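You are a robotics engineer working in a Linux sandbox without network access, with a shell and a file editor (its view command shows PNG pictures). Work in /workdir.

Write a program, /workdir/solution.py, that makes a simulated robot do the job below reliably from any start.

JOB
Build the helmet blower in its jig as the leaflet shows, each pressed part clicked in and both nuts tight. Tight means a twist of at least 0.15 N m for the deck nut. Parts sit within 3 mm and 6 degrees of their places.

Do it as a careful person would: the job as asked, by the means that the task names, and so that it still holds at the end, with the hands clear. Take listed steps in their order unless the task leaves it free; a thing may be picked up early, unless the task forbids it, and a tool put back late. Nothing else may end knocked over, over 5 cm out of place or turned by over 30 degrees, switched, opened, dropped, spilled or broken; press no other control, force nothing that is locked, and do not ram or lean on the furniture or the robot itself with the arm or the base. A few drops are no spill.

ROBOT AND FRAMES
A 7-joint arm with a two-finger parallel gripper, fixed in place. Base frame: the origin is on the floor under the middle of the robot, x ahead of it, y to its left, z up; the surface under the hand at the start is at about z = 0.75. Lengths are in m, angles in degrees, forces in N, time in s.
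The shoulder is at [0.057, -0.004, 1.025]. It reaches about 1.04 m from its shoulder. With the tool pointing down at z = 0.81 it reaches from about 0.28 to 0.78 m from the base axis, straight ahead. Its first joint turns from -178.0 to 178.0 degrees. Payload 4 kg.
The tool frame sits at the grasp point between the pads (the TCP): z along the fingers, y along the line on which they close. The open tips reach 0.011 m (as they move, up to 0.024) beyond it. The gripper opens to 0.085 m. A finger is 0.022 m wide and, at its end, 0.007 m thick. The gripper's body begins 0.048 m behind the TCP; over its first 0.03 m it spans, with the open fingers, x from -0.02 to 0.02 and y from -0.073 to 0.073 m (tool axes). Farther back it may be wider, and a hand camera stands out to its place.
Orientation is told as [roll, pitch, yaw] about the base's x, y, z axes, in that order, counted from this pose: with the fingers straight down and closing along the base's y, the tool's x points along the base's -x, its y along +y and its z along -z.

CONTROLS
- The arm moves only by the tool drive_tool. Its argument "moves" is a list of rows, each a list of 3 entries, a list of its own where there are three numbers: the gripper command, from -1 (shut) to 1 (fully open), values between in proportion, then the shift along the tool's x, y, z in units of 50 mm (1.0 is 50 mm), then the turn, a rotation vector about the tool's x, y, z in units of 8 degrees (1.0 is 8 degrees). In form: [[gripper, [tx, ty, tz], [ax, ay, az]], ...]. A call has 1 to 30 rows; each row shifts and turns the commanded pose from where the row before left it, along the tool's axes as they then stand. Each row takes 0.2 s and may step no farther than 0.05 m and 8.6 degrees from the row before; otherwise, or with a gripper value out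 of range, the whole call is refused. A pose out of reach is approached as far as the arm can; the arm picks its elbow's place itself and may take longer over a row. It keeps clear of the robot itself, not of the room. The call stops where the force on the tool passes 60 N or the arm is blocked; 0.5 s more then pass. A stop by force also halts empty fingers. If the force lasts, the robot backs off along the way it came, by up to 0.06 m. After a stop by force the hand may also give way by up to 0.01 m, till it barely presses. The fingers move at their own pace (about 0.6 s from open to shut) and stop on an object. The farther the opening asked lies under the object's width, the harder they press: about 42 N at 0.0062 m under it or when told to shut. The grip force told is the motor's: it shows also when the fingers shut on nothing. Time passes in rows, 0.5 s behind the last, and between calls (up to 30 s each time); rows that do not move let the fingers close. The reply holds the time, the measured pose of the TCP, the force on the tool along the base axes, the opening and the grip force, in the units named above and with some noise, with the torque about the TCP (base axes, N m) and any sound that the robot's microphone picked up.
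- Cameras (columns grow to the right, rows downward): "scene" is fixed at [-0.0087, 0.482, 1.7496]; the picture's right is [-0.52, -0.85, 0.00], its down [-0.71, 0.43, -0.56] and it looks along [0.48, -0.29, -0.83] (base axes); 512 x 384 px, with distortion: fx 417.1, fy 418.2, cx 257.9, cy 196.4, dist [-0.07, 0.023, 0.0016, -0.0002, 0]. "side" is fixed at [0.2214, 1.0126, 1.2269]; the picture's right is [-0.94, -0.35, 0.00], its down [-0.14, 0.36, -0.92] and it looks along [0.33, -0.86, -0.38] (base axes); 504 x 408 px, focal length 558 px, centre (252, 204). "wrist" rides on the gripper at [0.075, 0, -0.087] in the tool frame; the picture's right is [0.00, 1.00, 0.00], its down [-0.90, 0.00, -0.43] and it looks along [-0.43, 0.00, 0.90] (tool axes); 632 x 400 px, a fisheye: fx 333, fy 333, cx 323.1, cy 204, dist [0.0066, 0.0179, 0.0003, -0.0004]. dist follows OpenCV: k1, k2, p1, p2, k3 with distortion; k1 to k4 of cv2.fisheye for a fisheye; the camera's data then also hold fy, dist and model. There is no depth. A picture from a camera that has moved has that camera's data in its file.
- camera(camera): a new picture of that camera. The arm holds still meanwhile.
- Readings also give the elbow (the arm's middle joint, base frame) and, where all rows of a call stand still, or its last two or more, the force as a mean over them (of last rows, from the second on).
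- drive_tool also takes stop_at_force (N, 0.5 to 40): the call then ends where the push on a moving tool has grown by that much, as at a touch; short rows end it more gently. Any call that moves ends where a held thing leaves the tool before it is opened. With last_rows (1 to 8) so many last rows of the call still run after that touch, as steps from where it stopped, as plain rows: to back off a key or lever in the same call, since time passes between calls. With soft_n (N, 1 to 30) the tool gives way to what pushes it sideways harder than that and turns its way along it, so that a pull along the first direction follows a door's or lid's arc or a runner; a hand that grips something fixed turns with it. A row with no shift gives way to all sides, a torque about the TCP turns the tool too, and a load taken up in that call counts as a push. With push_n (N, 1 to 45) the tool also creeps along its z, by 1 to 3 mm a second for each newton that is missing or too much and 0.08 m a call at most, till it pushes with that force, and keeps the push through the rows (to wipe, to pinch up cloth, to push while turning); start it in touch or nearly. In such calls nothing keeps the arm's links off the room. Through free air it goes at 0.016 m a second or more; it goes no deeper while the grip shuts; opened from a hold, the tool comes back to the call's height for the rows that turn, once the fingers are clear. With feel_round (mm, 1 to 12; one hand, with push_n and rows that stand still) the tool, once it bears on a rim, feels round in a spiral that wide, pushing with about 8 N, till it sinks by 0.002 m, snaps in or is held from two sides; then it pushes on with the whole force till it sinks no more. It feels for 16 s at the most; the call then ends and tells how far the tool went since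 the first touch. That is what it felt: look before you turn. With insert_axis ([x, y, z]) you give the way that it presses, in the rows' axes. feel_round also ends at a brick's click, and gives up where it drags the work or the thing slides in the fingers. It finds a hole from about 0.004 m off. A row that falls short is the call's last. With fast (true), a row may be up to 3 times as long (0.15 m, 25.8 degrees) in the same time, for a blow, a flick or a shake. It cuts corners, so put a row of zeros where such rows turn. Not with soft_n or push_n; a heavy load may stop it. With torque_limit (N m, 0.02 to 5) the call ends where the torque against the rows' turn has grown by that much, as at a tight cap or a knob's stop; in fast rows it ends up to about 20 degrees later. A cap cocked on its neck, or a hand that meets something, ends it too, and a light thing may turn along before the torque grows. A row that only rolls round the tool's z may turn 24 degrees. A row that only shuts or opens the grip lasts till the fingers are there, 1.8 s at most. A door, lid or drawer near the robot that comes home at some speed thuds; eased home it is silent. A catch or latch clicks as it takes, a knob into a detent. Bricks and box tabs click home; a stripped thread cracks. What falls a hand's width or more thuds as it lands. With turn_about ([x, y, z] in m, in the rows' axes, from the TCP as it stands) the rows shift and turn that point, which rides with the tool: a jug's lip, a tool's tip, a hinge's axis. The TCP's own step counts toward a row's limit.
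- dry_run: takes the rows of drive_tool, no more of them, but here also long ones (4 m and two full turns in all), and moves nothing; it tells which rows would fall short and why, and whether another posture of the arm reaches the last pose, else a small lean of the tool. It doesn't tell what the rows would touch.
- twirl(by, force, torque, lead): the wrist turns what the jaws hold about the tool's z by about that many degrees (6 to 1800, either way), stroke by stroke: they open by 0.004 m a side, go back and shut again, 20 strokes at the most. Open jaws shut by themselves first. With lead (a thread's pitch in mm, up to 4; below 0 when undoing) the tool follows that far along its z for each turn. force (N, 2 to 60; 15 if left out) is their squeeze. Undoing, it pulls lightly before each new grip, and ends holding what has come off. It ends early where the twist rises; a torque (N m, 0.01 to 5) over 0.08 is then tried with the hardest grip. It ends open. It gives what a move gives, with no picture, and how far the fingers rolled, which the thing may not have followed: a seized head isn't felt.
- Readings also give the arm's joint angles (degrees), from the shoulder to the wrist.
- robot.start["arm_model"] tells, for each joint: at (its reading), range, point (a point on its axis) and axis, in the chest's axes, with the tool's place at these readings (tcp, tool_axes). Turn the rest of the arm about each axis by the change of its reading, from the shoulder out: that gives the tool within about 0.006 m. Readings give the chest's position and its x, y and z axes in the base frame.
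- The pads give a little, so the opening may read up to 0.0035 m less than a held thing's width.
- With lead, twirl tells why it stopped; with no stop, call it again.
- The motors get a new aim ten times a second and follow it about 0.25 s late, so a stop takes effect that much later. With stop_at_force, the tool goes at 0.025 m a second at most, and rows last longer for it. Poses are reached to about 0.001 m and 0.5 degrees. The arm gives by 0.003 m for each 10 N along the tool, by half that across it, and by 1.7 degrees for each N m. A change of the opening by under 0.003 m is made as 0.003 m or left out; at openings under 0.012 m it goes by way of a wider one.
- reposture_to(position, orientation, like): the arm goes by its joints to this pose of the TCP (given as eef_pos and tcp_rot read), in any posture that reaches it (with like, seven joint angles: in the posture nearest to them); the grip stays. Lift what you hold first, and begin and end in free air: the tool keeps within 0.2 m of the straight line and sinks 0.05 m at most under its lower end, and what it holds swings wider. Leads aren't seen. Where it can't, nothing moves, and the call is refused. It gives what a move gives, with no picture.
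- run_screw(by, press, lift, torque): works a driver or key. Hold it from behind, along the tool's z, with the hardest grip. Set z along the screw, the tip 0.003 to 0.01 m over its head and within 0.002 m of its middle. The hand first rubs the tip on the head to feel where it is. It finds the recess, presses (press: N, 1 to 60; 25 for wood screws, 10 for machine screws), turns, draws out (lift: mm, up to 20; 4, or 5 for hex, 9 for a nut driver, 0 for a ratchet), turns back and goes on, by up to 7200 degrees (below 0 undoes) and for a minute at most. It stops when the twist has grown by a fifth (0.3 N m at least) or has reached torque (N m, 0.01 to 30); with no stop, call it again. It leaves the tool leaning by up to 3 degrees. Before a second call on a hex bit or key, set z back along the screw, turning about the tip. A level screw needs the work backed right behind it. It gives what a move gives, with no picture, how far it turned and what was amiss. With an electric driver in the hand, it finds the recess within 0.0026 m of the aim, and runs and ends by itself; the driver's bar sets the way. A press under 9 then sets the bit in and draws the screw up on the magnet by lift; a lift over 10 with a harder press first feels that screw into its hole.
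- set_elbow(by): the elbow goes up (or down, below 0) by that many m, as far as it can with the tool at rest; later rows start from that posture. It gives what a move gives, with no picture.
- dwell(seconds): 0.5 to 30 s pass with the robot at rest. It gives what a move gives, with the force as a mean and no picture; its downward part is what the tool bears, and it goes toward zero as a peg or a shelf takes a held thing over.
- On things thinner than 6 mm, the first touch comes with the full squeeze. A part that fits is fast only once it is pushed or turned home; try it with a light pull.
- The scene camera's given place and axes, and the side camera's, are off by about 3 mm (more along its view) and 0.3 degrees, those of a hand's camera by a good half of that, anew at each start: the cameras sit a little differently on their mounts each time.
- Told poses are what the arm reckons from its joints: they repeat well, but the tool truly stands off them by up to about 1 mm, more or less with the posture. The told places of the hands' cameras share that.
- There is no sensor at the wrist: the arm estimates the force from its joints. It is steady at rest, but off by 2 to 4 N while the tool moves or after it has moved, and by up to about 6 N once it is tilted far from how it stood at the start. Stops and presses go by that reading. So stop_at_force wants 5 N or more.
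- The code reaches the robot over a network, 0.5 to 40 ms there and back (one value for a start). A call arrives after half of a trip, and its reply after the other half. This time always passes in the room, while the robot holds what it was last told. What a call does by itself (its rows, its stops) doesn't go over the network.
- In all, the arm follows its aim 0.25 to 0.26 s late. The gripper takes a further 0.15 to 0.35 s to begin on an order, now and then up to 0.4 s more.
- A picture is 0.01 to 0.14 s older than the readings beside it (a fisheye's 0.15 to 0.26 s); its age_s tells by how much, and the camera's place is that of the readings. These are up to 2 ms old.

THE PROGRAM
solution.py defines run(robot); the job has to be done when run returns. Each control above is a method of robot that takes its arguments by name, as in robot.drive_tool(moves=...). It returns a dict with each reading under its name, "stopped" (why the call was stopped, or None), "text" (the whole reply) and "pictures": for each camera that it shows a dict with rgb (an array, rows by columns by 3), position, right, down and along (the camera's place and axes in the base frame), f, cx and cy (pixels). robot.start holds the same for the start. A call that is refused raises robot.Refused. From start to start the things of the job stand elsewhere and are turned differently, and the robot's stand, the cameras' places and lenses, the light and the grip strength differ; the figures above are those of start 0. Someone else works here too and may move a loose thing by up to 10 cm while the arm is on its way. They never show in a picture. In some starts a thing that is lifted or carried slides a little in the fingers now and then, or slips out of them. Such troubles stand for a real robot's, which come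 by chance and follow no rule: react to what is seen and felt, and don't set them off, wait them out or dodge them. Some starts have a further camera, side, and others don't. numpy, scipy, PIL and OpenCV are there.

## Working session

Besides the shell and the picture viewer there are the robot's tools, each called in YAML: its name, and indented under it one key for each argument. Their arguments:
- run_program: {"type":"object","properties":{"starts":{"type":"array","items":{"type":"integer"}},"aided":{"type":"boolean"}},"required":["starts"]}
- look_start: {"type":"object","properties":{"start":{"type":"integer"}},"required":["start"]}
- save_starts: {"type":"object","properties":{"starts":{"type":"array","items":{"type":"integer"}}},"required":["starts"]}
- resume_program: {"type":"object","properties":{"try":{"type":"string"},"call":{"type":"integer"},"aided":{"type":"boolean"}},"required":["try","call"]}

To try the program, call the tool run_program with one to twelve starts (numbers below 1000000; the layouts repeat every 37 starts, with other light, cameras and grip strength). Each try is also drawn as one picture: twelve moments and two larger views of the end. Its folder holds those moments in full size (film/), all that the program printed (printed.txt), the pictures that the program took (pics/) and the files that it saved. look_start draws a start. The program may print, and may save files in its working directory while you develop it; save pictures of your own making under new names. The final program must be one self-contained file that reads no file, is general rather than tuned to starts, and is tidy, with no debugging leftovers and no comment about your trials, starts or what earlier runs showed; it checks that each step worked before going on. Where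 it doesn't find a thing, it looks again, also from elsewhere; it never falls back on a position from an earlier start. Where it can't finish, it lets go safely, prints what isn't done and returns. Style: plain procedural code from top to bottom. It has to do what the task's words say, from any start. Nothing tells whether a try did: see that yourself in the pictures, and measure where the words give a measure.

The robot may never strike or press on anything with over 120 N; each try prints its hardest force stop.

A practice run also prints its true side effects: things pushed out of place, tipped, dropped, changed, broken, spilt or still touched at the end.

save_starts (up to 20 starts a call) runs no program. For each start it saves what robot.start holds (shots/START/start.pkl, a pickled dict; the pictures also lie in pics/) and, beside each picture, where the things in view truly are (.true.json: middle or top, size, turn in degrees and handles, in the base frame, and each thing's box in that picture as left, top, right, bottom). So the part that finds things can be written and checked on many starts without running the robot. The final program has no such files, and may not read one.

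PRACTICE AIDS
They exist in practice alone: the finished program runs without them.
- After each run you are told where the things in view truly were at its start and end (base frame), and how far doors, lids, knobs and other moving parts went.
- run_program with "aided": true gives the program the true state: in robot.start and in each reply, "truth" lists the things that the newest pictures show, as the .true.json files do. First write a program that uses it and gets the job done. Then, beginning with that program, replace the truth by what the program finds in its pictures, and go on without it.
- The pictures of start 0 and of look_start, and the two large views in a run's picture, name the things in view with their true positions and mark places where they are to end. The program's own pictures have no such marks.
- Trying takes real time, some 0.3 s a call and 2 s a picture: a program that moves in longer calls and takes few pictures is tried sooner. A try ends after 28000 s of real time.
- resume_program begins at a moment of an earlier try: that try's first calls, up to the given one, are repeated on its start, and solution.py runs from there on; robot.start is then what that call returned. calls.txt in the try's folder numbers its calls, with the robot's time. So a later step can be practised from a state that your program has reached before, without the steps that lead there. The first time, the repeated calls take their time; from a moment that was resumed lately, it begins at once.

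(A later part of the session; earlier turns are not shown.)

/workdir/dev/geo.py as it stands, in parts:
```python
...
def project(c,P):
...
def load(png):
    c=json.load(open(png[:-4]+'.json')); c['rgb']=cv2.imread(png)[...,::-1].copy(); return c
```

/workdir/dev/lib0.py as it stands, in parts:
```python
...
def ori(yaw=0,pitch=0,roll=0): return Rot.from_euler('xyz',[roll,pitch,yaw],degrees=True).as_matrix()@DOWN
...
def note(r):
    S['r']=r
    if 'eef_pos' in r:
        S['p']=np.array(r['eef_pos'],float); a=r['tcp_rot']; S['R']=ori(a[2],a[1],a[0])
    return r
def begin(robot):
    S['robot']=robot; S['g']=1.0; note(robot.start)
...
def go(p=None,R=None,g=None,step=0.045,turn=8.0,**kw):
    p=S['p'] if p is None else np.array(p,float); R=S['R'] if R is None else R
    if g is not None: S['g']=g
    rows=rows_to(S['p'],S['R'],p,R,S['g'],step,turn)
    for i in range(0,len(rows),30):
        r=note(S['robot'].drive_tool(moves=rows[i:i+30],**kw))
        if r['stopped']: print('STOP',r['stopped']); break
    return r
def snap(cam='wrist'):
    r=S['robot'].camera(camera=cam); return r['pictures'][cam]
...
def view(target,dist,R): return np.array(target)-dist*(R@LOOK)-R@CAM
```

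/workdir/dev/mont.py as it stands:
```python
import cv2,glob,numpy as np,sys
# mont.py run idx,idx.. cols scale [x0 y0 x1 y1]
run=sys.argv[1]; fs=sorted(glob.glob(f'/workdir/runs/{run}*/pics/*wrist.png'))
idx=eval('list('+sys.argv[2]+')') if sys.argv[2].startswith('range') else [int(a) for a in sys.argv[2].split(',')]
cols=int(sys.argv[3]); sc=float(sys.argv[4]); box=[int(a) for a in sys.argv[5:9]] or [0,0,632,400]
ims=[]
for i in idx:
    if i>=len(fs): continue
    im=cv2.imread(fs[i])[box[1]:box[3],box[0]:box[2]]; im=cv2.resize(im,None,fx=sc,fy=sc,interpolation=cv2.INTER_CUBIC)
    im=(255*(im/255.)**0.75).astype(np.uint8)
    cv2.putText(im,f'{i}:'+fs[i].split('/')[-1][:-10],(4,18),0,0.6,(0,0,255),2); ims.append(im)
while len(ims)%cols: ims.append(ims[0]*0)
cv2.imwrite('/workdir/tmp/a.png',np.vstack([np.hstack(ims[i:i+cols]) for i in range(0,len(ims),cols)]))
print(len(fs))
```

View /workdir/tmp/a.png

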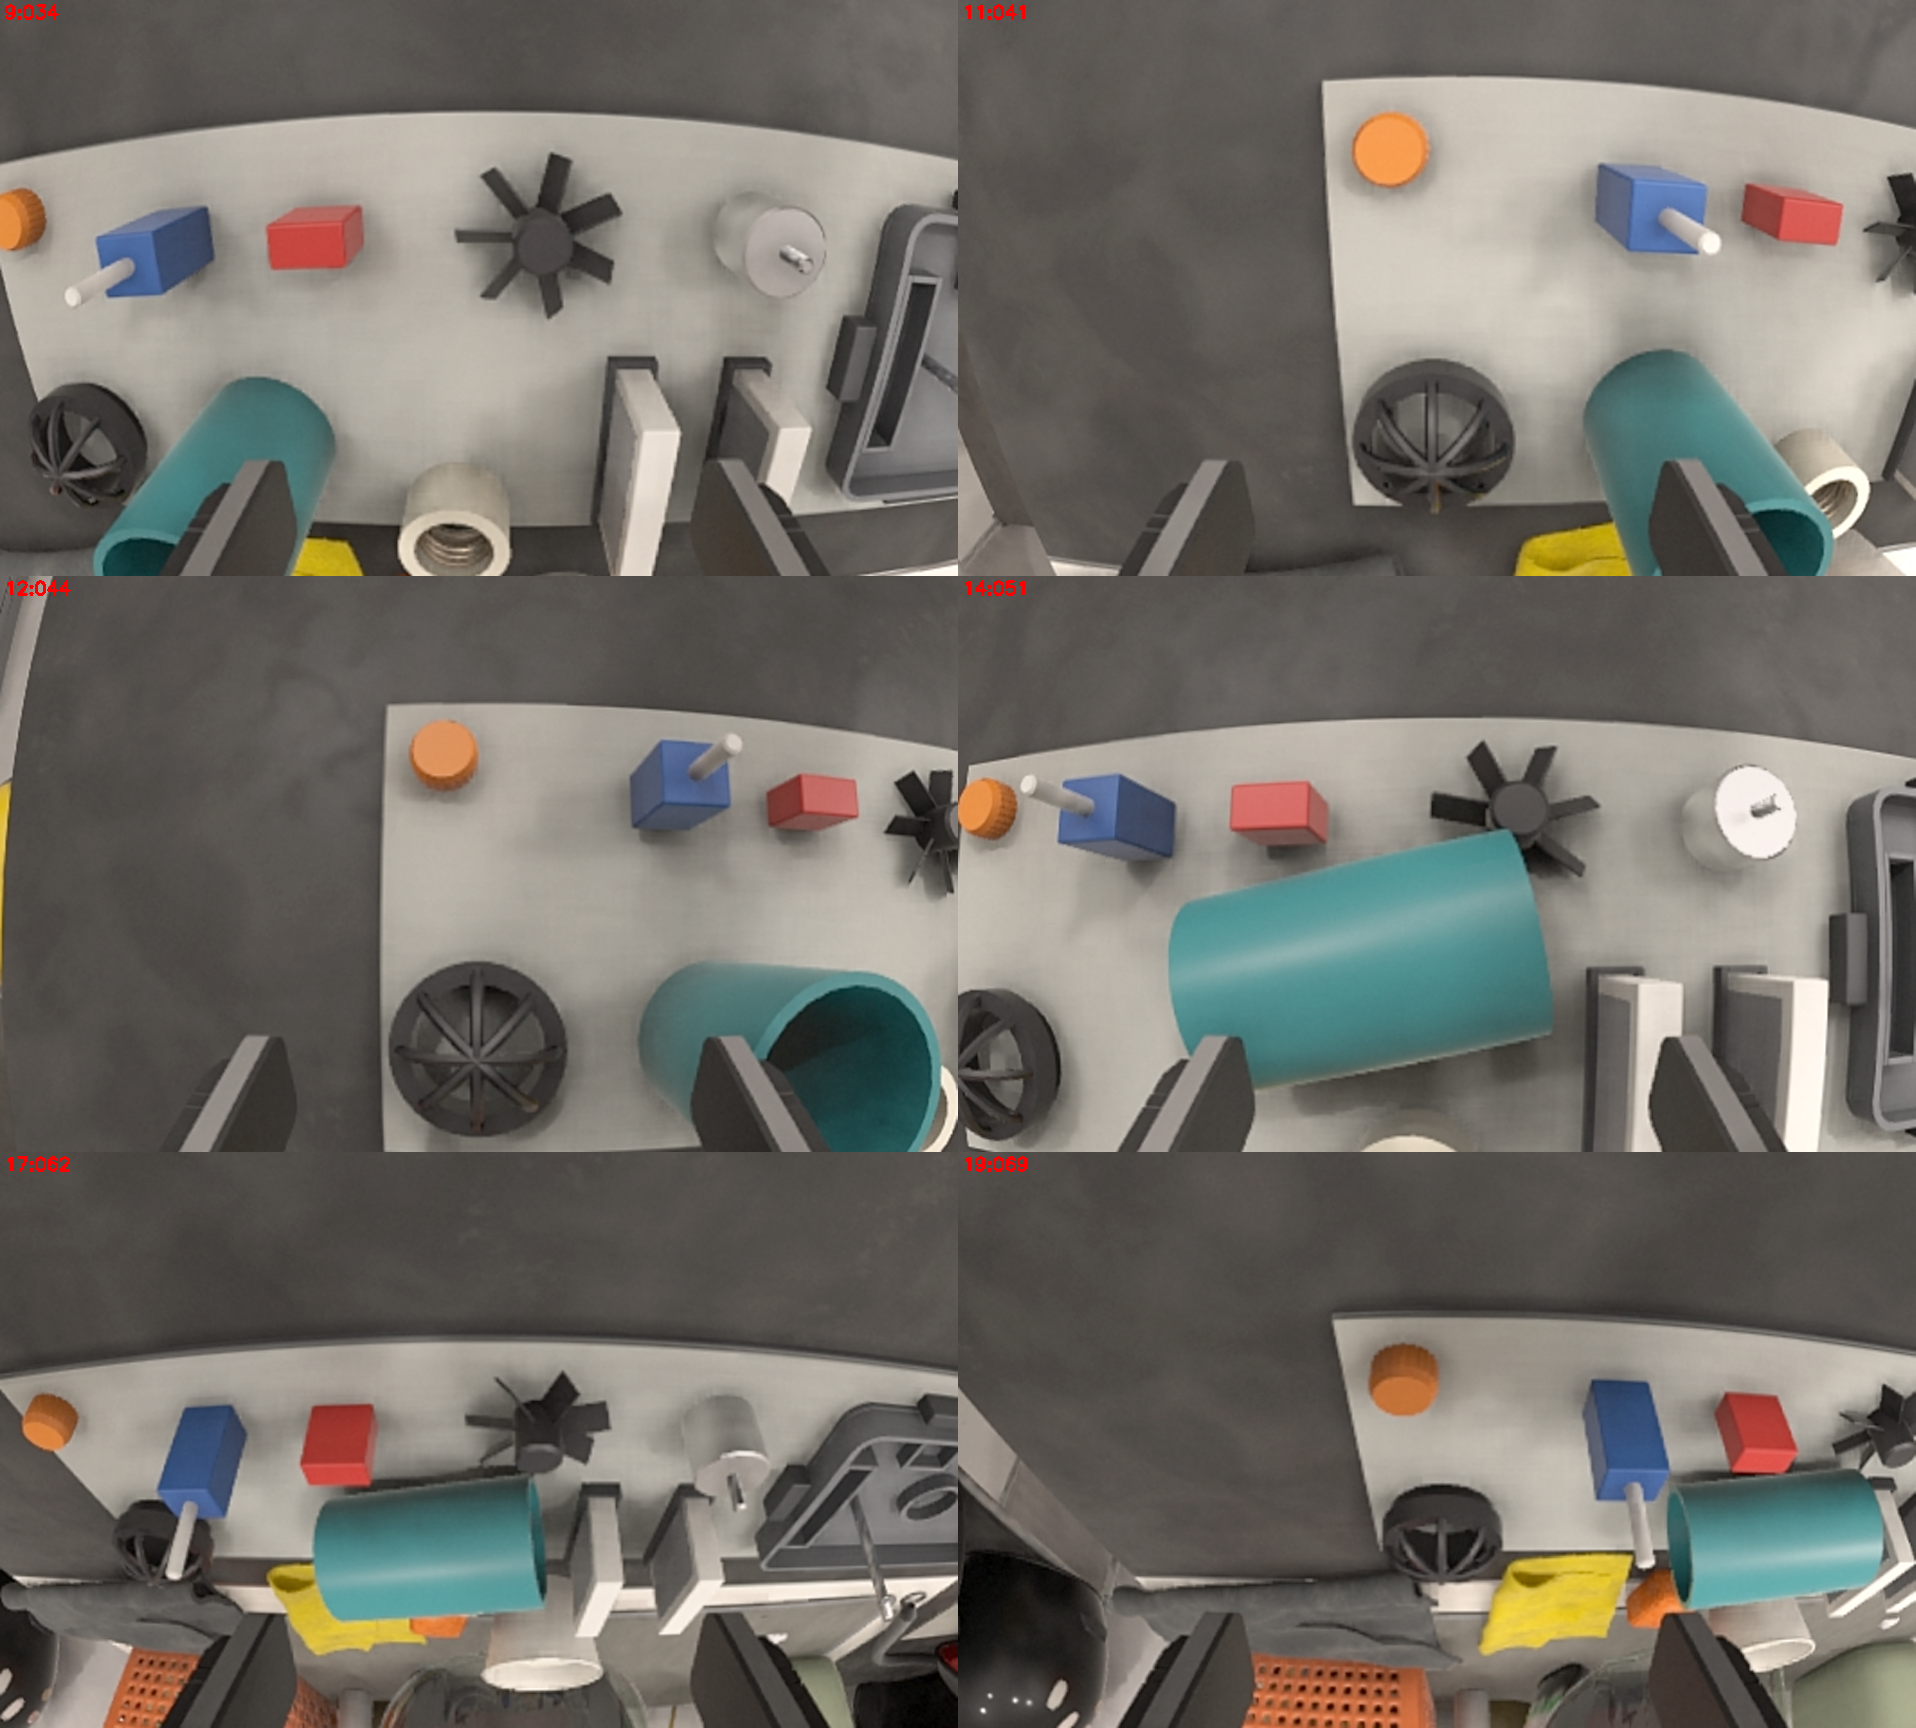

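```bash
cd /workdir; python3 dev/mont.py 004 20,21,23,25 2 1.6 20 0 632 340; grep -i -E "stop|short" runs/004*/printed.txt | head; python3 dev/mont.py 003 3 1 3 150 120 480 330 >/dev/null; cp tmp/a.png tmp/b.png;  python3 dev/mont.py 004 20,21,23,25 2 1.6 20 0 632 340; python3 -c "
import cv2
a=cv2.imread('tmp/b.png'); cv2.imwrite('tmp/b.png',a[::-1,::-1])"
```

```text
26
26
```

View /workdir/tmp/a.png

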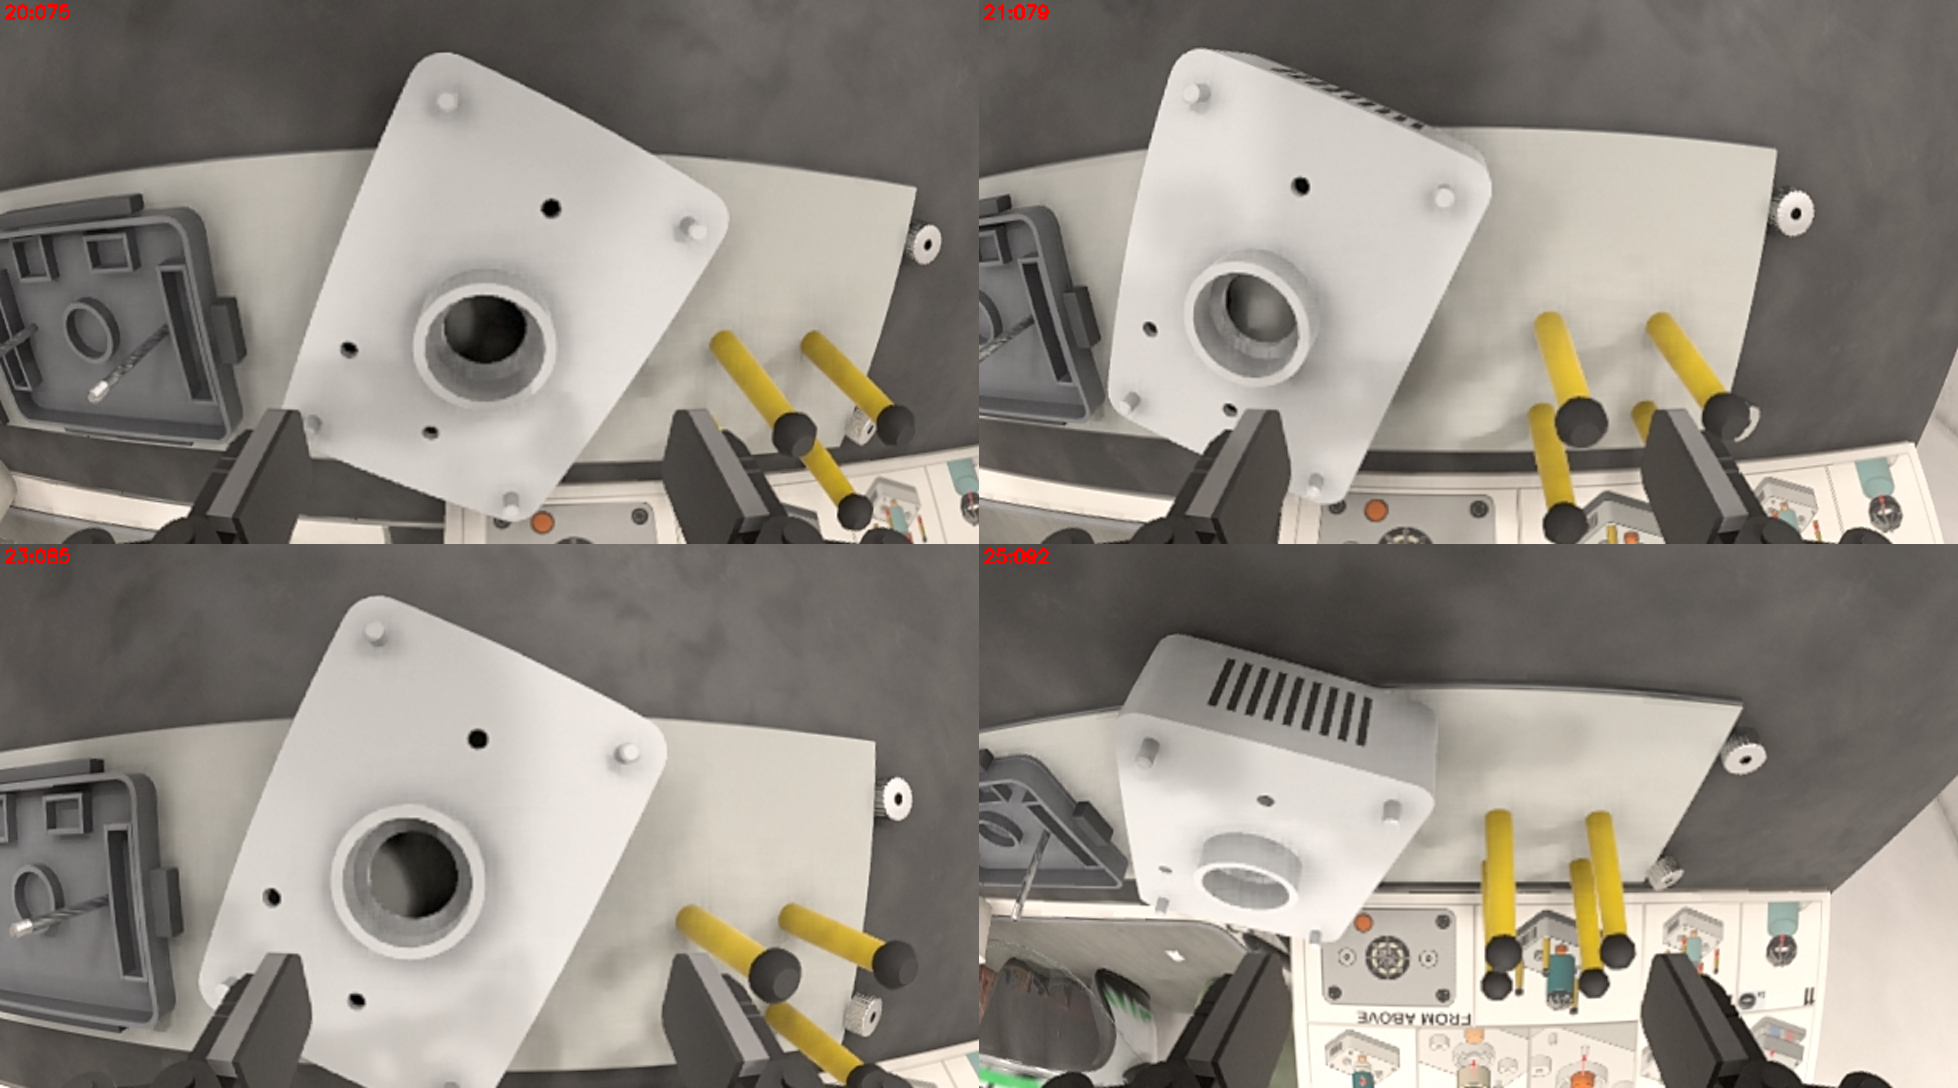

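View /workdir/tmp/b.png

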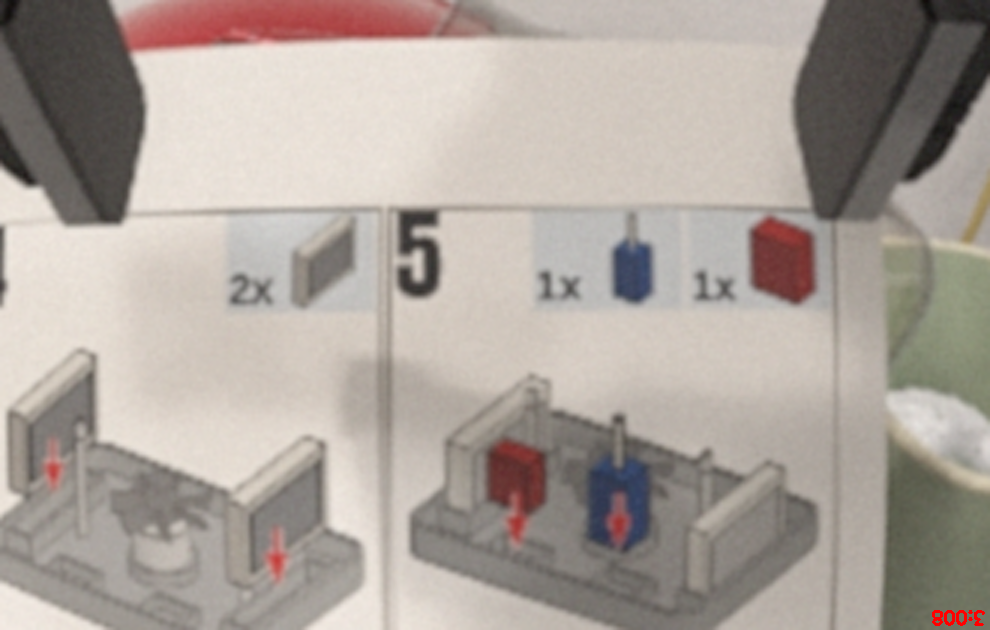

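```bash
cd /workdir
cat dev/lib0.py > solution.py; cat >> solution.py <<'E'
import time
def show(tag,r): print(tag,r['t'],r['eef_pos'],r['tcp_rot'],r['ft_force'],r['joint angles'],r['gripper_width'],r['stopped'])
def run(robot):
    begin(robot)
    t0=time.time()
    r=note(robot.reposture_to(position=[0.5,0.07,1.0],orientation=[0,0,180],like=[8,25,0,85,0,70,0])); show('rep',r); print(r['text'])
    print(time.time()-t0)
    Z=[0,0,0]
    for i in range(2): show('zero',note(robot.drive_tool(moves=[[1,Z,Z]])))
    for d in (0.2,0.2,0.2,0.2,0.2,-0.2,-0.2,-0.2,-0.2,-0.2,1,1,-1,-1,10,-10):
        show(f'x{d}',note(robot.drive_tool(moves=[[1,[d/50,0,0],Z]])))
    for d in (0.3,0.3,0.3,0.3,-0.3,-0.3,-0.3,-0.3,10,-10):
        show(f'y{d}',note(robot.drive_tool(moves=[[1,[0,d/50,0],Z]])))
    for d in (0.3,0.3,0.3,-0.3,-0.3,-0.3):
        show(f'ry{d}',note(robot.drive_tool(moves=[[1,Z,[0,d/8,0]]])))
    show('dwell',note(robot.dwell(seconds=2)))
    print(time.time()-t0)
    B=np.array([0.522,0.07,0.77])
    for yaw,pitch,d in ((180,0,0.22),(130,0,0.22),(90,0,0.22),(40,0,0.22),(130,20,0.22),(180,25,0.22),(230,-15,0.24),(270,0,0.22),(320,0,0.22),(270,0,0.3),(180,0,0.3)):
        R=ori(yaw,pitch); r=go(view(B,d,R),R); show('v',r); show('  ',note(robot.dwell(seconds=0.5))); snap()
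    print(time.time()-t0)
    for g in (0.5,0,-0.5,-1,1):
        r=go(g=g); show('g',r); snap()
    go([0.5,0.07,1.1],ori(180))
    r=note(robot.reposture_to(position=[0.33,0.62,1.02],orientation=[0,0,-110],like=[66,45,0,60,0,70,0])); show('rep',r); snap('side')
    go(R=ori(-200)); snap('side'); go(g=-1); snap('side')
    print(robot.dry_run(moves=[[1,[0,0,1],Z]]))
E
```

```text
(no output)
```

run_program:
  starts: [16]

```text
start 16: the program crashed; ended at 78 s after 81 calls; force stops 0; side effects: none; picture: runs/005_start16/film.png
truly, at the start (base frame, m): air filter middle [0.562, -0.065, 0.78], turned -90.0 degrees; air filter middle [0.562, -0.11, 0.78], turned -90.0 degrees; blower deck middle [0.503, 0.286, 0.785], turned -26.0 degrees; heater ring middle [0.591, -0.174, 0.771], turned -93.0 degrees; fan motor middle [0.477, -0.07, 0.777], turned -90.0 degrees; fan middle [0.48, -0.146, 0.767], turned -90.0 degrees; thermal cutout middle [0.477, -0.215, 0.77], turned -90.0 degrees; timer middle [0.477, -0.27, 0.79], turned -90.0 degrees; deck nut middle [0.469, 0.521, 0.756], turned -140.0 degrees; deck nut middle [0.585, 0.518, 0.759], turned -66.0 degrees; air duct middle [0.562, -0.25, 0.801], turned -90.0 degrees; nozzle guard middle [0.562, -0.335, 0.774], turned -90.0 degrees; timer wheel middle [0.463, -0.347, 0.763], turned -138.0 degrees; liner prop middle [0.53, 0.405, 0.798], turned -90.0 degrees; liner prop middle [0.58, 0.405, 0.798], turned -90.0 degrees; liner prop middle [0.53, 0.46, 0.798], turned -90.0 degrees
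truly, at the end (base frame, m): air filter middle [0.562, -0.065, 0.78], turned -90.0 degrees; air filter middle [0.562, -0.11, 0.78], turned -90.0 degrees; blower deck middle [0.503, 0.286, 0.785], turned -26.0 degrees; heater ring middle [0.591, -0.174, 0.771], turned -93.0 degrees; fan motor middle [0.477, -0.07, 0.777], turned -90.0 degrees; fan middle [0.48, -0.146, 0.767], turned -90.0 degrees; thermal cutout middle [0.477, -0.215, 0.77], turned -90.0 degrees; timer middle [0.477, -0.27, 0.79], turned -90.0 degrees; deck nut middle [0.469, 0.521, 0.756], turned -140.0 degrees; deck nut middle [0.585, 0.518, 0.759], turned -66.0 degrees; air duct middle [0.562, -0.25, 0.801], turned -90.0 degrees; nozzle guard middle [0.562, -0.335, 0.774], turned -90.0 degrees; timer wheel middle [0.463, -0.347, 0.763], turned -138.0 degrees; liner prop middle [0.53, 0.405, 0.798], turned -90.0 degrees; liner prop middle [0.58, 0.405, 0.798], turned -90.0 degrees; liner prop middle [0.53, 0.46, 0.798], turned -90.0 degrees
1167, 0.8881] [0.1, -15.0, -130.0] [0.4, -1.7, 0.8] [9.5, 46.1, -16.6, 70.5, 19.2, 79.0, 21.4] 0.0852 None
v 59.4 [0.5231, 0.0896, 0.8808] [0.0, 0.2, -89.9] [0.8, -0.6, 0.7] [-9.5, 36.1, -31.6, 94.8, 21.9, 55.4, 60.3] 0.0852 None
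   60.4 [0.5233, 0.0902, 0.8807] [-0.1, 0.2, -89.9] [1.1, -0.6, 0.2] [-9.4, 36.2, -31.6, 94.7, 21.8, 55.4, 60.2] 0.0852 None
v 62.4 [0.5067, 0.0818, 0.8819] [-0.1, -0.1, -39.9] [0.4, -0.4, 0.3] [-18.1, 38.1, -44.9, 98.0, 31.3, 57.2, 101.9] 0.0852 None
   63.5 [0.5067, 0.0822, 0.882] [-0.1, 0.0, -40.0] [0.4, 0.0, 0.3] [-18.1, 38.1, -44.8, 97.9, 31.2, 57.3, 101.8] 0.0852 None
v 65.5 [0.5215, 0.1247, 0.9535] [0.1, -0.1, -90.3] [-2.0, -2.1, -1.1] [-6.1, 31.6, -33.6, 87.2, 18.5, 66.8, 58.7] 0.0852 None
   66.5 [0.5215, 0.1247, 0.9535] [0.1, 0.0, -90.1] [-1.9, -2.0, -1.0] [-6.1, 31.6, -33.7, 87.2, 18.5, 66.8, 58.9] 0.0852 None
v 69.5 [0.5765, 0.0698, 0.9536] [-0.1, -0.2, -179.8] [0.0, 0.6, -0.7] [1.9, 33.5, -9.6, 78.1, 5.5, 69.0, -11.7] 0.0852 None
   70.5 [0.5764, 0.0697, 0.9537] [0.0, -0.1, -179.7] [0.0, 0.7, -0.6] [1.9, 33.5, -9.6, 78.2, 5.6, 68.9, -11.6] 0.0852 None
84.37892770767212
g 71.7 [0.5764, 0.0697, 0.9537] [0.0, -0.1, 179.9] [0.3, 0.0, -0.9] [2.0, 33.5, -9.5, 78.2, 5.6, 68.9, -12.1] 0.064 None
g 72.9 [0.5763, 0.0697, 0.9538] [0.0, -0.1, 179.8] [0.4, 0.0, -0.9] [2.0, 33.5, -9.5, 78.2, 5.6, 68.9, -12.1] 0.042 None
g 74.1 [0.5763, 0.0697, 0.9538] [0.0, -0.1, 179.9] [0.3, -0.1, -0.9] [2.0, 33.5, -9.5, 78.2, 5.6, 68.9, -12.1] 0.0211 None
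g 75.3 [0.5763, 0.0697, 0.9538] [0.0, -0.1, 179.9] [0.3, 0.0, -0.9] [2.0, 33.5, -9.5, 78.2, 5.6, 68.9, -12.1] 0.0 None
g 76.9 [0.5763, 0.0697, 0.9538] [0.0, -0.1, 179.9] [0.3, 0.0, -1.0] [2.0, 33.5, -9.5, 78.2, 5.6, 68.9, -12.1] 0.0852 None
Traceback (most recent call last):
  File "solution.py", line 58, in run
    r=note(robot.reposture_to(position=[0.33,0.62,1.02],orientation=[0,0,-110],like=[66,45,0,60,0,70,0])); show('rep',r); snap('side')
           ~~~~~~~~~~~~~~~~~~^^^^^^^^^^^^^^^^^^^^^^^^^^^^^^^^^^^^^^^^^^^^^^^^^^^^^^^^^^^^^^^^^^^^^^^^^^^
Refused: it found no way there; nothing moved
```

```bash
cd /workdir; cut -c1-200 runs/005*/printed.txt | head -64
```

```text
rep 7.9 [0.4996, 0.0701, 0.9997] [0.0, 0.0, 179.9] [0.4, -1.5, 0.3] [13.1, 20.8, 6.0, 89.5, -2.3, 69.9, -6.8] 0.0852 None
t: 7.9
eef_pos: [0.4996, 0.0701, 0.9997]
tcp_rot: [0.0, 0.0, 179.9]
ft_force: [0.4, -1.5, 0.3]
wrist_torque: [0.26, -0.01, 0.08]
gripper_width: 0.0852
grip_force: 0.0
joint angles: [13.1, 20.8, 6.0, 89.5, -2.3, 69.9, -6.8]
elbow: [0.2079, 0.029, 1.418]
chest position: [-0.0001, 0.0, 1.025]
chest axes: [[1.0, 0.0, 0.0], [0.0, 1.0, 0.0], [0.0, 0.0, 1.0]]
6.321534156799316
zero 8.7 [0.4996, 0.07, 0.9998] [0.0, 0.0, 179.9] [0.5, -1.5, 0.3] [13.1, 20.8, 6.0, 89.5, -2.3, 69.9, -6.8] 0.0852 None
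zero 9.4 [0.4996, 0.07, 0.9998] [0.0, 0.0, 179.9] [0.5, -1.5, 0.3] [13.1, 20.8, 6.0, 89.5, -2.3, 69.9, -6.8] 0.0852 None
x0.2 10.2 [0.4996, 0.07, 0.9998] [0.0, 0.0, 179.9] [0.3, -1.5, 0.3] [13.1, 20.8, 6.0, 89.5, -2.3, 69.9, -6.8] 0.0852 None
x0.2 10.9 [0.5004, 0.0705, 0.9999] [0.0, 0.0, 179.9] [0.9, -1.3, 0.5] [13.2, 21.0, 6.0, 89.3, -2.3, 69.9, -6.8] 0.0852 None
x0.2 11.6 [0.5004, 0.0705, 0.9999] [0.0, 0.0, 179.9] [0.9, -1.3, 0.5] [13.2, 20.9, 6.0, 89.3, -2.3, 69.9, -6.8] 0.0852 None
x0.2 12.4 [0.5004, 0.0705, 0.9999] [0.0, 0.0, 179.9] [0.9, -1.4, 0.5] [13.2, 20.9, 6.0, 89.3, -2.3, 69.9, -6.8] 0.0852 None
x0.2 13.1 [0.5012, 0.0695, 1.0] [0.0, 0.0, 179.9] [-1.2, 0.0, 0.4] [13.0, 21.0, 6.1, 89.2, -2.3, 70.0, -6.7] 0.0852 None
x-0.2 13.9 [0.5011, 0.0696, 0.9998] [0.0, 0.0, 179.9] [-1.2, 0.0, 0.3] [13.0, 21.0, 6.1, 89.2, -2.3, 70.0, -6.7] 0.0852 None
x-0.2 14.6 [0.5011, 0.0696, 0.9999] [0.0, 0.0, 179.9] [-1.1, -0.1, 0.4] [13.0, 21.0, 6.1, 89.2, -2.3, 70.0, -6.7] 0.0852 None
x-0.2 15.3 [0.5011, 0.0696, 0.9999] [0.0, 0.0, 179.9] [-1.2, 0.0, 0.4] [13.0, 21.0, 6.1, 89.2, -2.3, 70.0, -6.7] 0.0852 None
x-0.2 16.1 [0.5003, 0.0706, 0.9998] [0.0, 0.0, 179.9] [-1.0, -0.6, 0.2] [13.2, 20.9, 6.0, 89.3, -2.3, 69.9, -6.8] 0.0852 None
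x-0.2 16.8 [0.4996, 0.07, 1.0] [0.0, 0.0, 179.9] [0.3, -0.3, 0.3] [13.1, 20.8, 6.0, 89.5, -2.3, 69.9, -6.8] 0.0852 None
x1 17.6 [0.5009, 0.0697, 1.0] [0.0, 0.0, 179.9] [-0.6, -0.2, 1.2] [13.0, 21.0, 6.1, 89.2, -2.3, 70.0, -6.7] 0.0852 None
x1 18.3 [0.5021, 0.07, 0.9998] [0.0, 0.0, 179.9] [-0.4, -0.5, 1.4] [13.1, 21.1, 6.0, 89.0, -2.3, 70.1, -6.7] 0.0852 None
x-1 19.0 [0.5009, 0.0696, 0.9997] [0.0, 0.0, 179.9] [-0.1, 0.4, 0.0] [13.0, 21.0, 6.0, 89.2, -2.3, 69.9, -6.7] 0.0852 None
x-1 19.8 [0.4997, 0.07, 1.0] [0.0, 0.0, 179.9] [1.0, 0.7, -0.6] [13.1, 20.8, 6.0, 89.4, -2.3, 69.9, -6.8] 0.0852 None
x10 20.5 [0.5101, 0.0699, 1.0005] [0.0, -0.1, 179.9] [-1.5, -0.9, -0.3] [12.8, 22.2, 6.1, 87.3, -2.4, 70.7, -6.5] 0.0852 None
x-10 21.3 [0.4997, 0.0698, 1.0] [0.0, 0.0, 179.9] [1.3, 0.3, 1.5] [13.0, 20.8, 6.0, 89.5, -2.3, 69.8, -6.8] 0.0852 None
y0.3 22.0 [0.5, 0.0702, 1.0] [0.0, 0.0, 179.9] [1.4, 0.0, 1.1] [13.1, 20.9, 6.0, 89.3, -2.3, 69.9, -6.8] 0.0852 None
y0.3 22.7 [0.5, 0.0702, 1.0] [0.0, 0.0, 179.9] [1.5, 0.0, 1.1] [13.1, 20.9, 6.0, 89.3, -2.3, 69.9, -6.8] 0.0852 None
y0.3 23.5 [0.5004, 0.069, 1.0] [0.0, 0.0, 179.9] [1.7, 0.1, -0.1] [13.0, 20.9, 6.0, 89.3, -2.3, 69.9, -6.7] 0.0852 None
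y0.3 24.2 [0.4996, 0.0687, 0.9999] [0.0, 0.0, 179.9] [0.4, -1.5, 0.3] [12.9, 20.8, 6.0, 89.5, -2.3, 69.8, -6.6] 0.0852 None
y-0.3 24.9 [0.4996, 0.0688, 1.0] [0.0, 0.0, 179.9] [0.5, -1.5, 0.2] [12.9, 20.8, 6.0, 89.5, -2.3, 69.9, -6.7] 0.0852 None
y-0.3 25.7 [0.5006, 0.0694, 0.9998] [0.0, 0.0, 179.9] [0.8, -0.7, 0.4] [13.0, 20.9, 6.0, 89.3, -2.3, 69.9, -6.7] 0.0852 None
y-0.3 26.4 [0.5002, 0.0699, 0.9997] [0.0, 0.0, 179.9] [0.2, -0.5, 0.4] [13.0, 20.9, 6.0, 89.3, -2.3, 69.9, -6.8] 0.0852 None
y-0.3 27.2 [0.5, 0.0703, 0.9999] [0.0, 0.0, 179.9] [0.4, -0.9, 0.0] [13.1, 20.9, 6.0, 89.4, -2.3, 69.9, -6.8] 0.0852 None
y10 27.9 [0.4999, 0.0597, 0.9997] [-0.1, 0.0, 179.9] [1.6, 0.1, 0.0] [11.9, 20.7, 6.2, 89.7, -2.4, 69.8, -5.5] 0.0852 None
y-10 28.6 [0.4999, 0.0697, 0.9997] [0.0, 0.0, 179.9] [0.5, 0.0, 1.4] [13.0, 20.9, 5.9, 89.4, -2.2, 69.9, -6.8] 0.0852 None
ry0.3 29.4 [0.4997, 0.0702, 0.9997] [0.0, 0.0, 179.9] [0.5, 0.8, 1.5] [13.1, 20.9, 5.9, 89.4, -2.3, 69.9, -6.9] 0.0852 None
ry0.3 30.1 [0.4996, 0.0702, 0.9998] [-0.2, 0.4, 179.9] [-0.6, -0.1, -0.2] [13.0, 20.5, 5.9, 89.9, -2.4, 69.2, -6.7] 0.0852 None
ry0.3 30.9 [0.5, 0.0696, 0.9996] [0.0, 1.1, 179.9] [-0.3, -1.9, 0.7] [13.2, 20.1, 5.9, 90.5, -2.1, 68.4, -7.0] 0.0852 None
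ry-0.3 31.6 [0.5, 0.0697, 0.9998] [0.2, 0.6, 179.9] [-0.3, -0.7, 0.7] [13.2, 20.4, 6.0, 90.0, -2.0, 69.0, -7.1] 0.0852 None
ry-0.3 32.3 [0.5001, 0.0697, 0.9996] [0.2, 0.6, 179.9] [-0.2, -0.6, 0.6] [13.2, 20.5, 6.0, 90.0, -2.0, 69.0, -7.1] 0.0852 None
ry-0.3 33.1 [0.5, 0.0698, 0.9998] [-0.1, -0.1, 179.9] [0.0, -0.6, 1.8] [13.0, 20.9, 5.9, 89.3, -2.3, 69.9, -6.8] 0.0852 None
dwell 35.6 [0.5, 0.0699, 1.0] [-0.1, 0.0, 179.9] [0.0, -0.5, 1.7] [13.0, 20.9, 5.9, 89.3, -2.3, 69.9, -6.8] 0.0852 None
35.10034966468811
v 36.9 [0.5414, 0.0699, 0.8815] [-0.1, -0.1, 179.9] [0.2, -1.1, 0.1] [11.4, 33.5, 5.3, 92.5, -3.7, 54.3, -5.0] 0.0852 None
   38.0 [0.5414, 0.0698, 0.8819] [-0.1, 0.0, 179.9] [0.1, -0.5, 0.3] [11.5, 33.4, 5.3, 92.6, -3.7, 54.2, -5.0] 0.0852 None
v 40.0 [0.5352, 0.0552, 0.8812] [-0.2, 0.1, 130.3] [-1.0, 0.4, 1.6] [18.3, 33.0, 18.2, 95.0, -12.3, 53.8, -45.3] 0.0852 None
   41.0 [0.5352, 0.055, 0.881] [-0.2, 0.1, 130.5] [-0.8, 0.5, 1.5] [18.3, 33.0, 18.2, 95.0, -12.2, 53.8, -45.2] 0.0852 None
v 42.8 [0.5216, 0.0506, 0.8813] [-0.1, 0.2, 89.5] [1.6, 0.4, 0.3] [25.6, 32.9, 29.2, 98.0, -18.8, 54.0, -79.7] 0.0852 None
   43.8 [0.5218, 0.0504, 0.8811] [0.0, 0.3, 89.6] [1.6, 0.3, 0.3] [25.5, 32.9, 29.2, 97.9, -18.8, 54.1, -79.5] 0.0852 None
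v 45.8 [0.507, 0.0569, 0.882] [-0.1, 0.1, 40.1] [0.5, 0.4, 0.3] [35.2, 34.1, 42.5, 100.9, -27.1, 55.8, -121.8] 0.0852 None
   46.9 [0.5072, 0.057, 0.882] [-0.1, 0.1, 40.3] [0.5, 0.4, 0.3] [35.1, 34.1, 42.4, 100.8, -27.1, 55.8, -121.7] 0.0852 None
v 49.9 [0.5095, 0.0859, 0.8826] [-0.1, 19.9, 129.9] [0.3, -1.0, 0.6] [44.7, 29.6, 30.2, 108.5, 6.7, 38.2, -73.9] 0.0852 None
   50.9 [0.5094, 0.0857, 0.8821] [-0.1, 19.9, 129.7] [0.3, -0.5, 0.5] [44.7, 29.6, 30.2, 108.5, 6.6, 38.2, -74.0] 0.0852 None
v 53.0 [0.4928, 0.0691, 0.8794] [0.0, 24.7, 179.9] [0.8, -0.1, 0.8] [17.9, 19.0, 6.6, 127.5, 17.2, 9.9, -28.5] 0.0852 None
   54.0 [0.4928, 0.0693, 0.8795] [0.0, 24.7, 180.0] [0.3, 0.5, 1.1] [18.1, 19.0, 6.7, 127.6, 17.2, 9.8, -28.6] 0.0852 None
v 56.4 [0.5606, 0.1167, 0.888] [0.1, -15.1, -130.0] [0.4, -1.7, 0.8] [9.5, 46.2, -16.6, 70.4, 19.2, 79.1, 21.4] 0.0852 None
   57.4 [0.5604, 0.1167, 0.8881] [0.1, -15.0, -130.0] [0.4, -1.7, 0.8] [9.5, 46.1, -16.6, 70.5, 19.2, 79.0, 21.4] 0.0852 None
v 59.4 [0.5231, 0.0896, 0.8808] [0.0, 0.2, -89.9] [0.8, -0.6, 0.7] [-9.5, 36.1, -31.6, 94.8, 21.9, 55.4, 60.3] 0.0852 None
```

```bash
cd /workdir; cat >> dev/geo.py <<'E'
import glob
def pics(run): return [load(f) for f in sorted(glob.glob(f'/workdir/runs/{run}*/pics/*wrist.png'))]
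def ortho(c,centre,z,half,res=0.0002,yaw=-90):
    a=np.radians(yaw); X=np.array([np.cos(a),np.sin(a),0]); Y=np.array([-np.sin(a),np.cos(a),0])
    u=np.arange(-half[0],half[0],res); v=np.arange(half[1],-half[1],-res)
    P=np.array([centre[0],centre[1],z])+u[None,:,None]*X+v[:,None,None]*Y
    uv=project(c,P).astype(np.float32)
    return cv2.remap(c['rgb'],uv[...,0],uv[...,1],cv2.INTER_CUBIC)
E
cd dev; python3 - <<'E'
from geo import *
P=pics('005')[1:12]
# height sweep: where do the views agree, region by region (jig frame, mm)
C=(0.522,0.07)
regs={'ring':(0,0,22,22),'timer':(30,-43,15,13),'cut':(-30,-44,17,11),'slotR':(70,25,9,15),'slotL':(-70,-25,9,15),'wall':(0,60,20,4),'stud':(50,0,5,5),'jig':(0,-68,30,5)}
for n,(x,y,hx,hy) in regs.items():
    out=[]
    for z in np.arange(0.755,0.85,0.001):
        I=np.array([ortho(c,(C[0]+y/1e3,C[1]-x/1e3),z,(hx/1e3,hy/1e3),0.0005).astype(float).mean(2) for c in P])
        G=np.array([i-cv2.GaussianBlur(i,(0,0),3) for i in I]); G/=np.sqrt((G**2).mean((1,2)))[:,None,None]+1e-6
        out.append(((G.mean(0)**2).mean(),z))
    print(n,[(round(a,2),round(z,3)) for a,z in sorted(out)[::-1][:3]])
ims=[]
for z in (0.766,0.772):
    I=np.median([ortho(c,C,z,(0.1,0.075),0.0002) for c in P],axis=0)
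    I=np.clip(I*1.9,0,255).astype(np.uint8)[...,::-1].copy()
    for k in range(-9,10): cv2.line(I,(500+50*k,0),(500+50*k,8),(0,0,255)); cv2.line(I,(0,375+50*k),(8,375+50*k),(0,0,255))
    ims.append(I)
cv2.imwrite('../tmp/a.png',np.hstack(ims))
E
```

```text
ring [(np.float64(0.65), np.float64(0.771)), (np.float64(0.59), np.float64(0.772)), (np.float64(0.58), np.float64(0.77))]
timer [(np.float64(0.65), np.float64(0.771)), (np.float64(0.61), np.float64(0.772)), (np.float64(0.53), np.float64(0.77))]
cut [(np.float64(0.62), np.float64(0.771)), (np.float64(0.58), np.float64(0.772)), (np.float64(0.5), np.float64(0.77))]
slotR [(np.float64(0.76), np.float64(0.775)), (np.float64(0.68), np.float64(0.774)), (np.float64(0.61), np.float64(0.776))]
slotL [(np.float64(0.65), np.float64(0.775)), (np.float64(0.63), np.float64(0.776)), (np.float64(0.49), np.float64(0.774))]
wall [(np.float64(0.68), np.float64(0.777)), (np.float64(0.63), np.float64(0.778)), (np.float64(0.58), np.float64(0.776))]
stud [(np.float64(0.57), np.float64(0.764)), (np.float64(0.56), np.float64(0.763)), (np.float64(0.52), np.float64(0.765))]
jig [(np.float64(0.49), np.float64(0.771)), (np.float64(0.43), np.float64(0.77)), (np.float64(0.41), np.float64(0.772))]
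```

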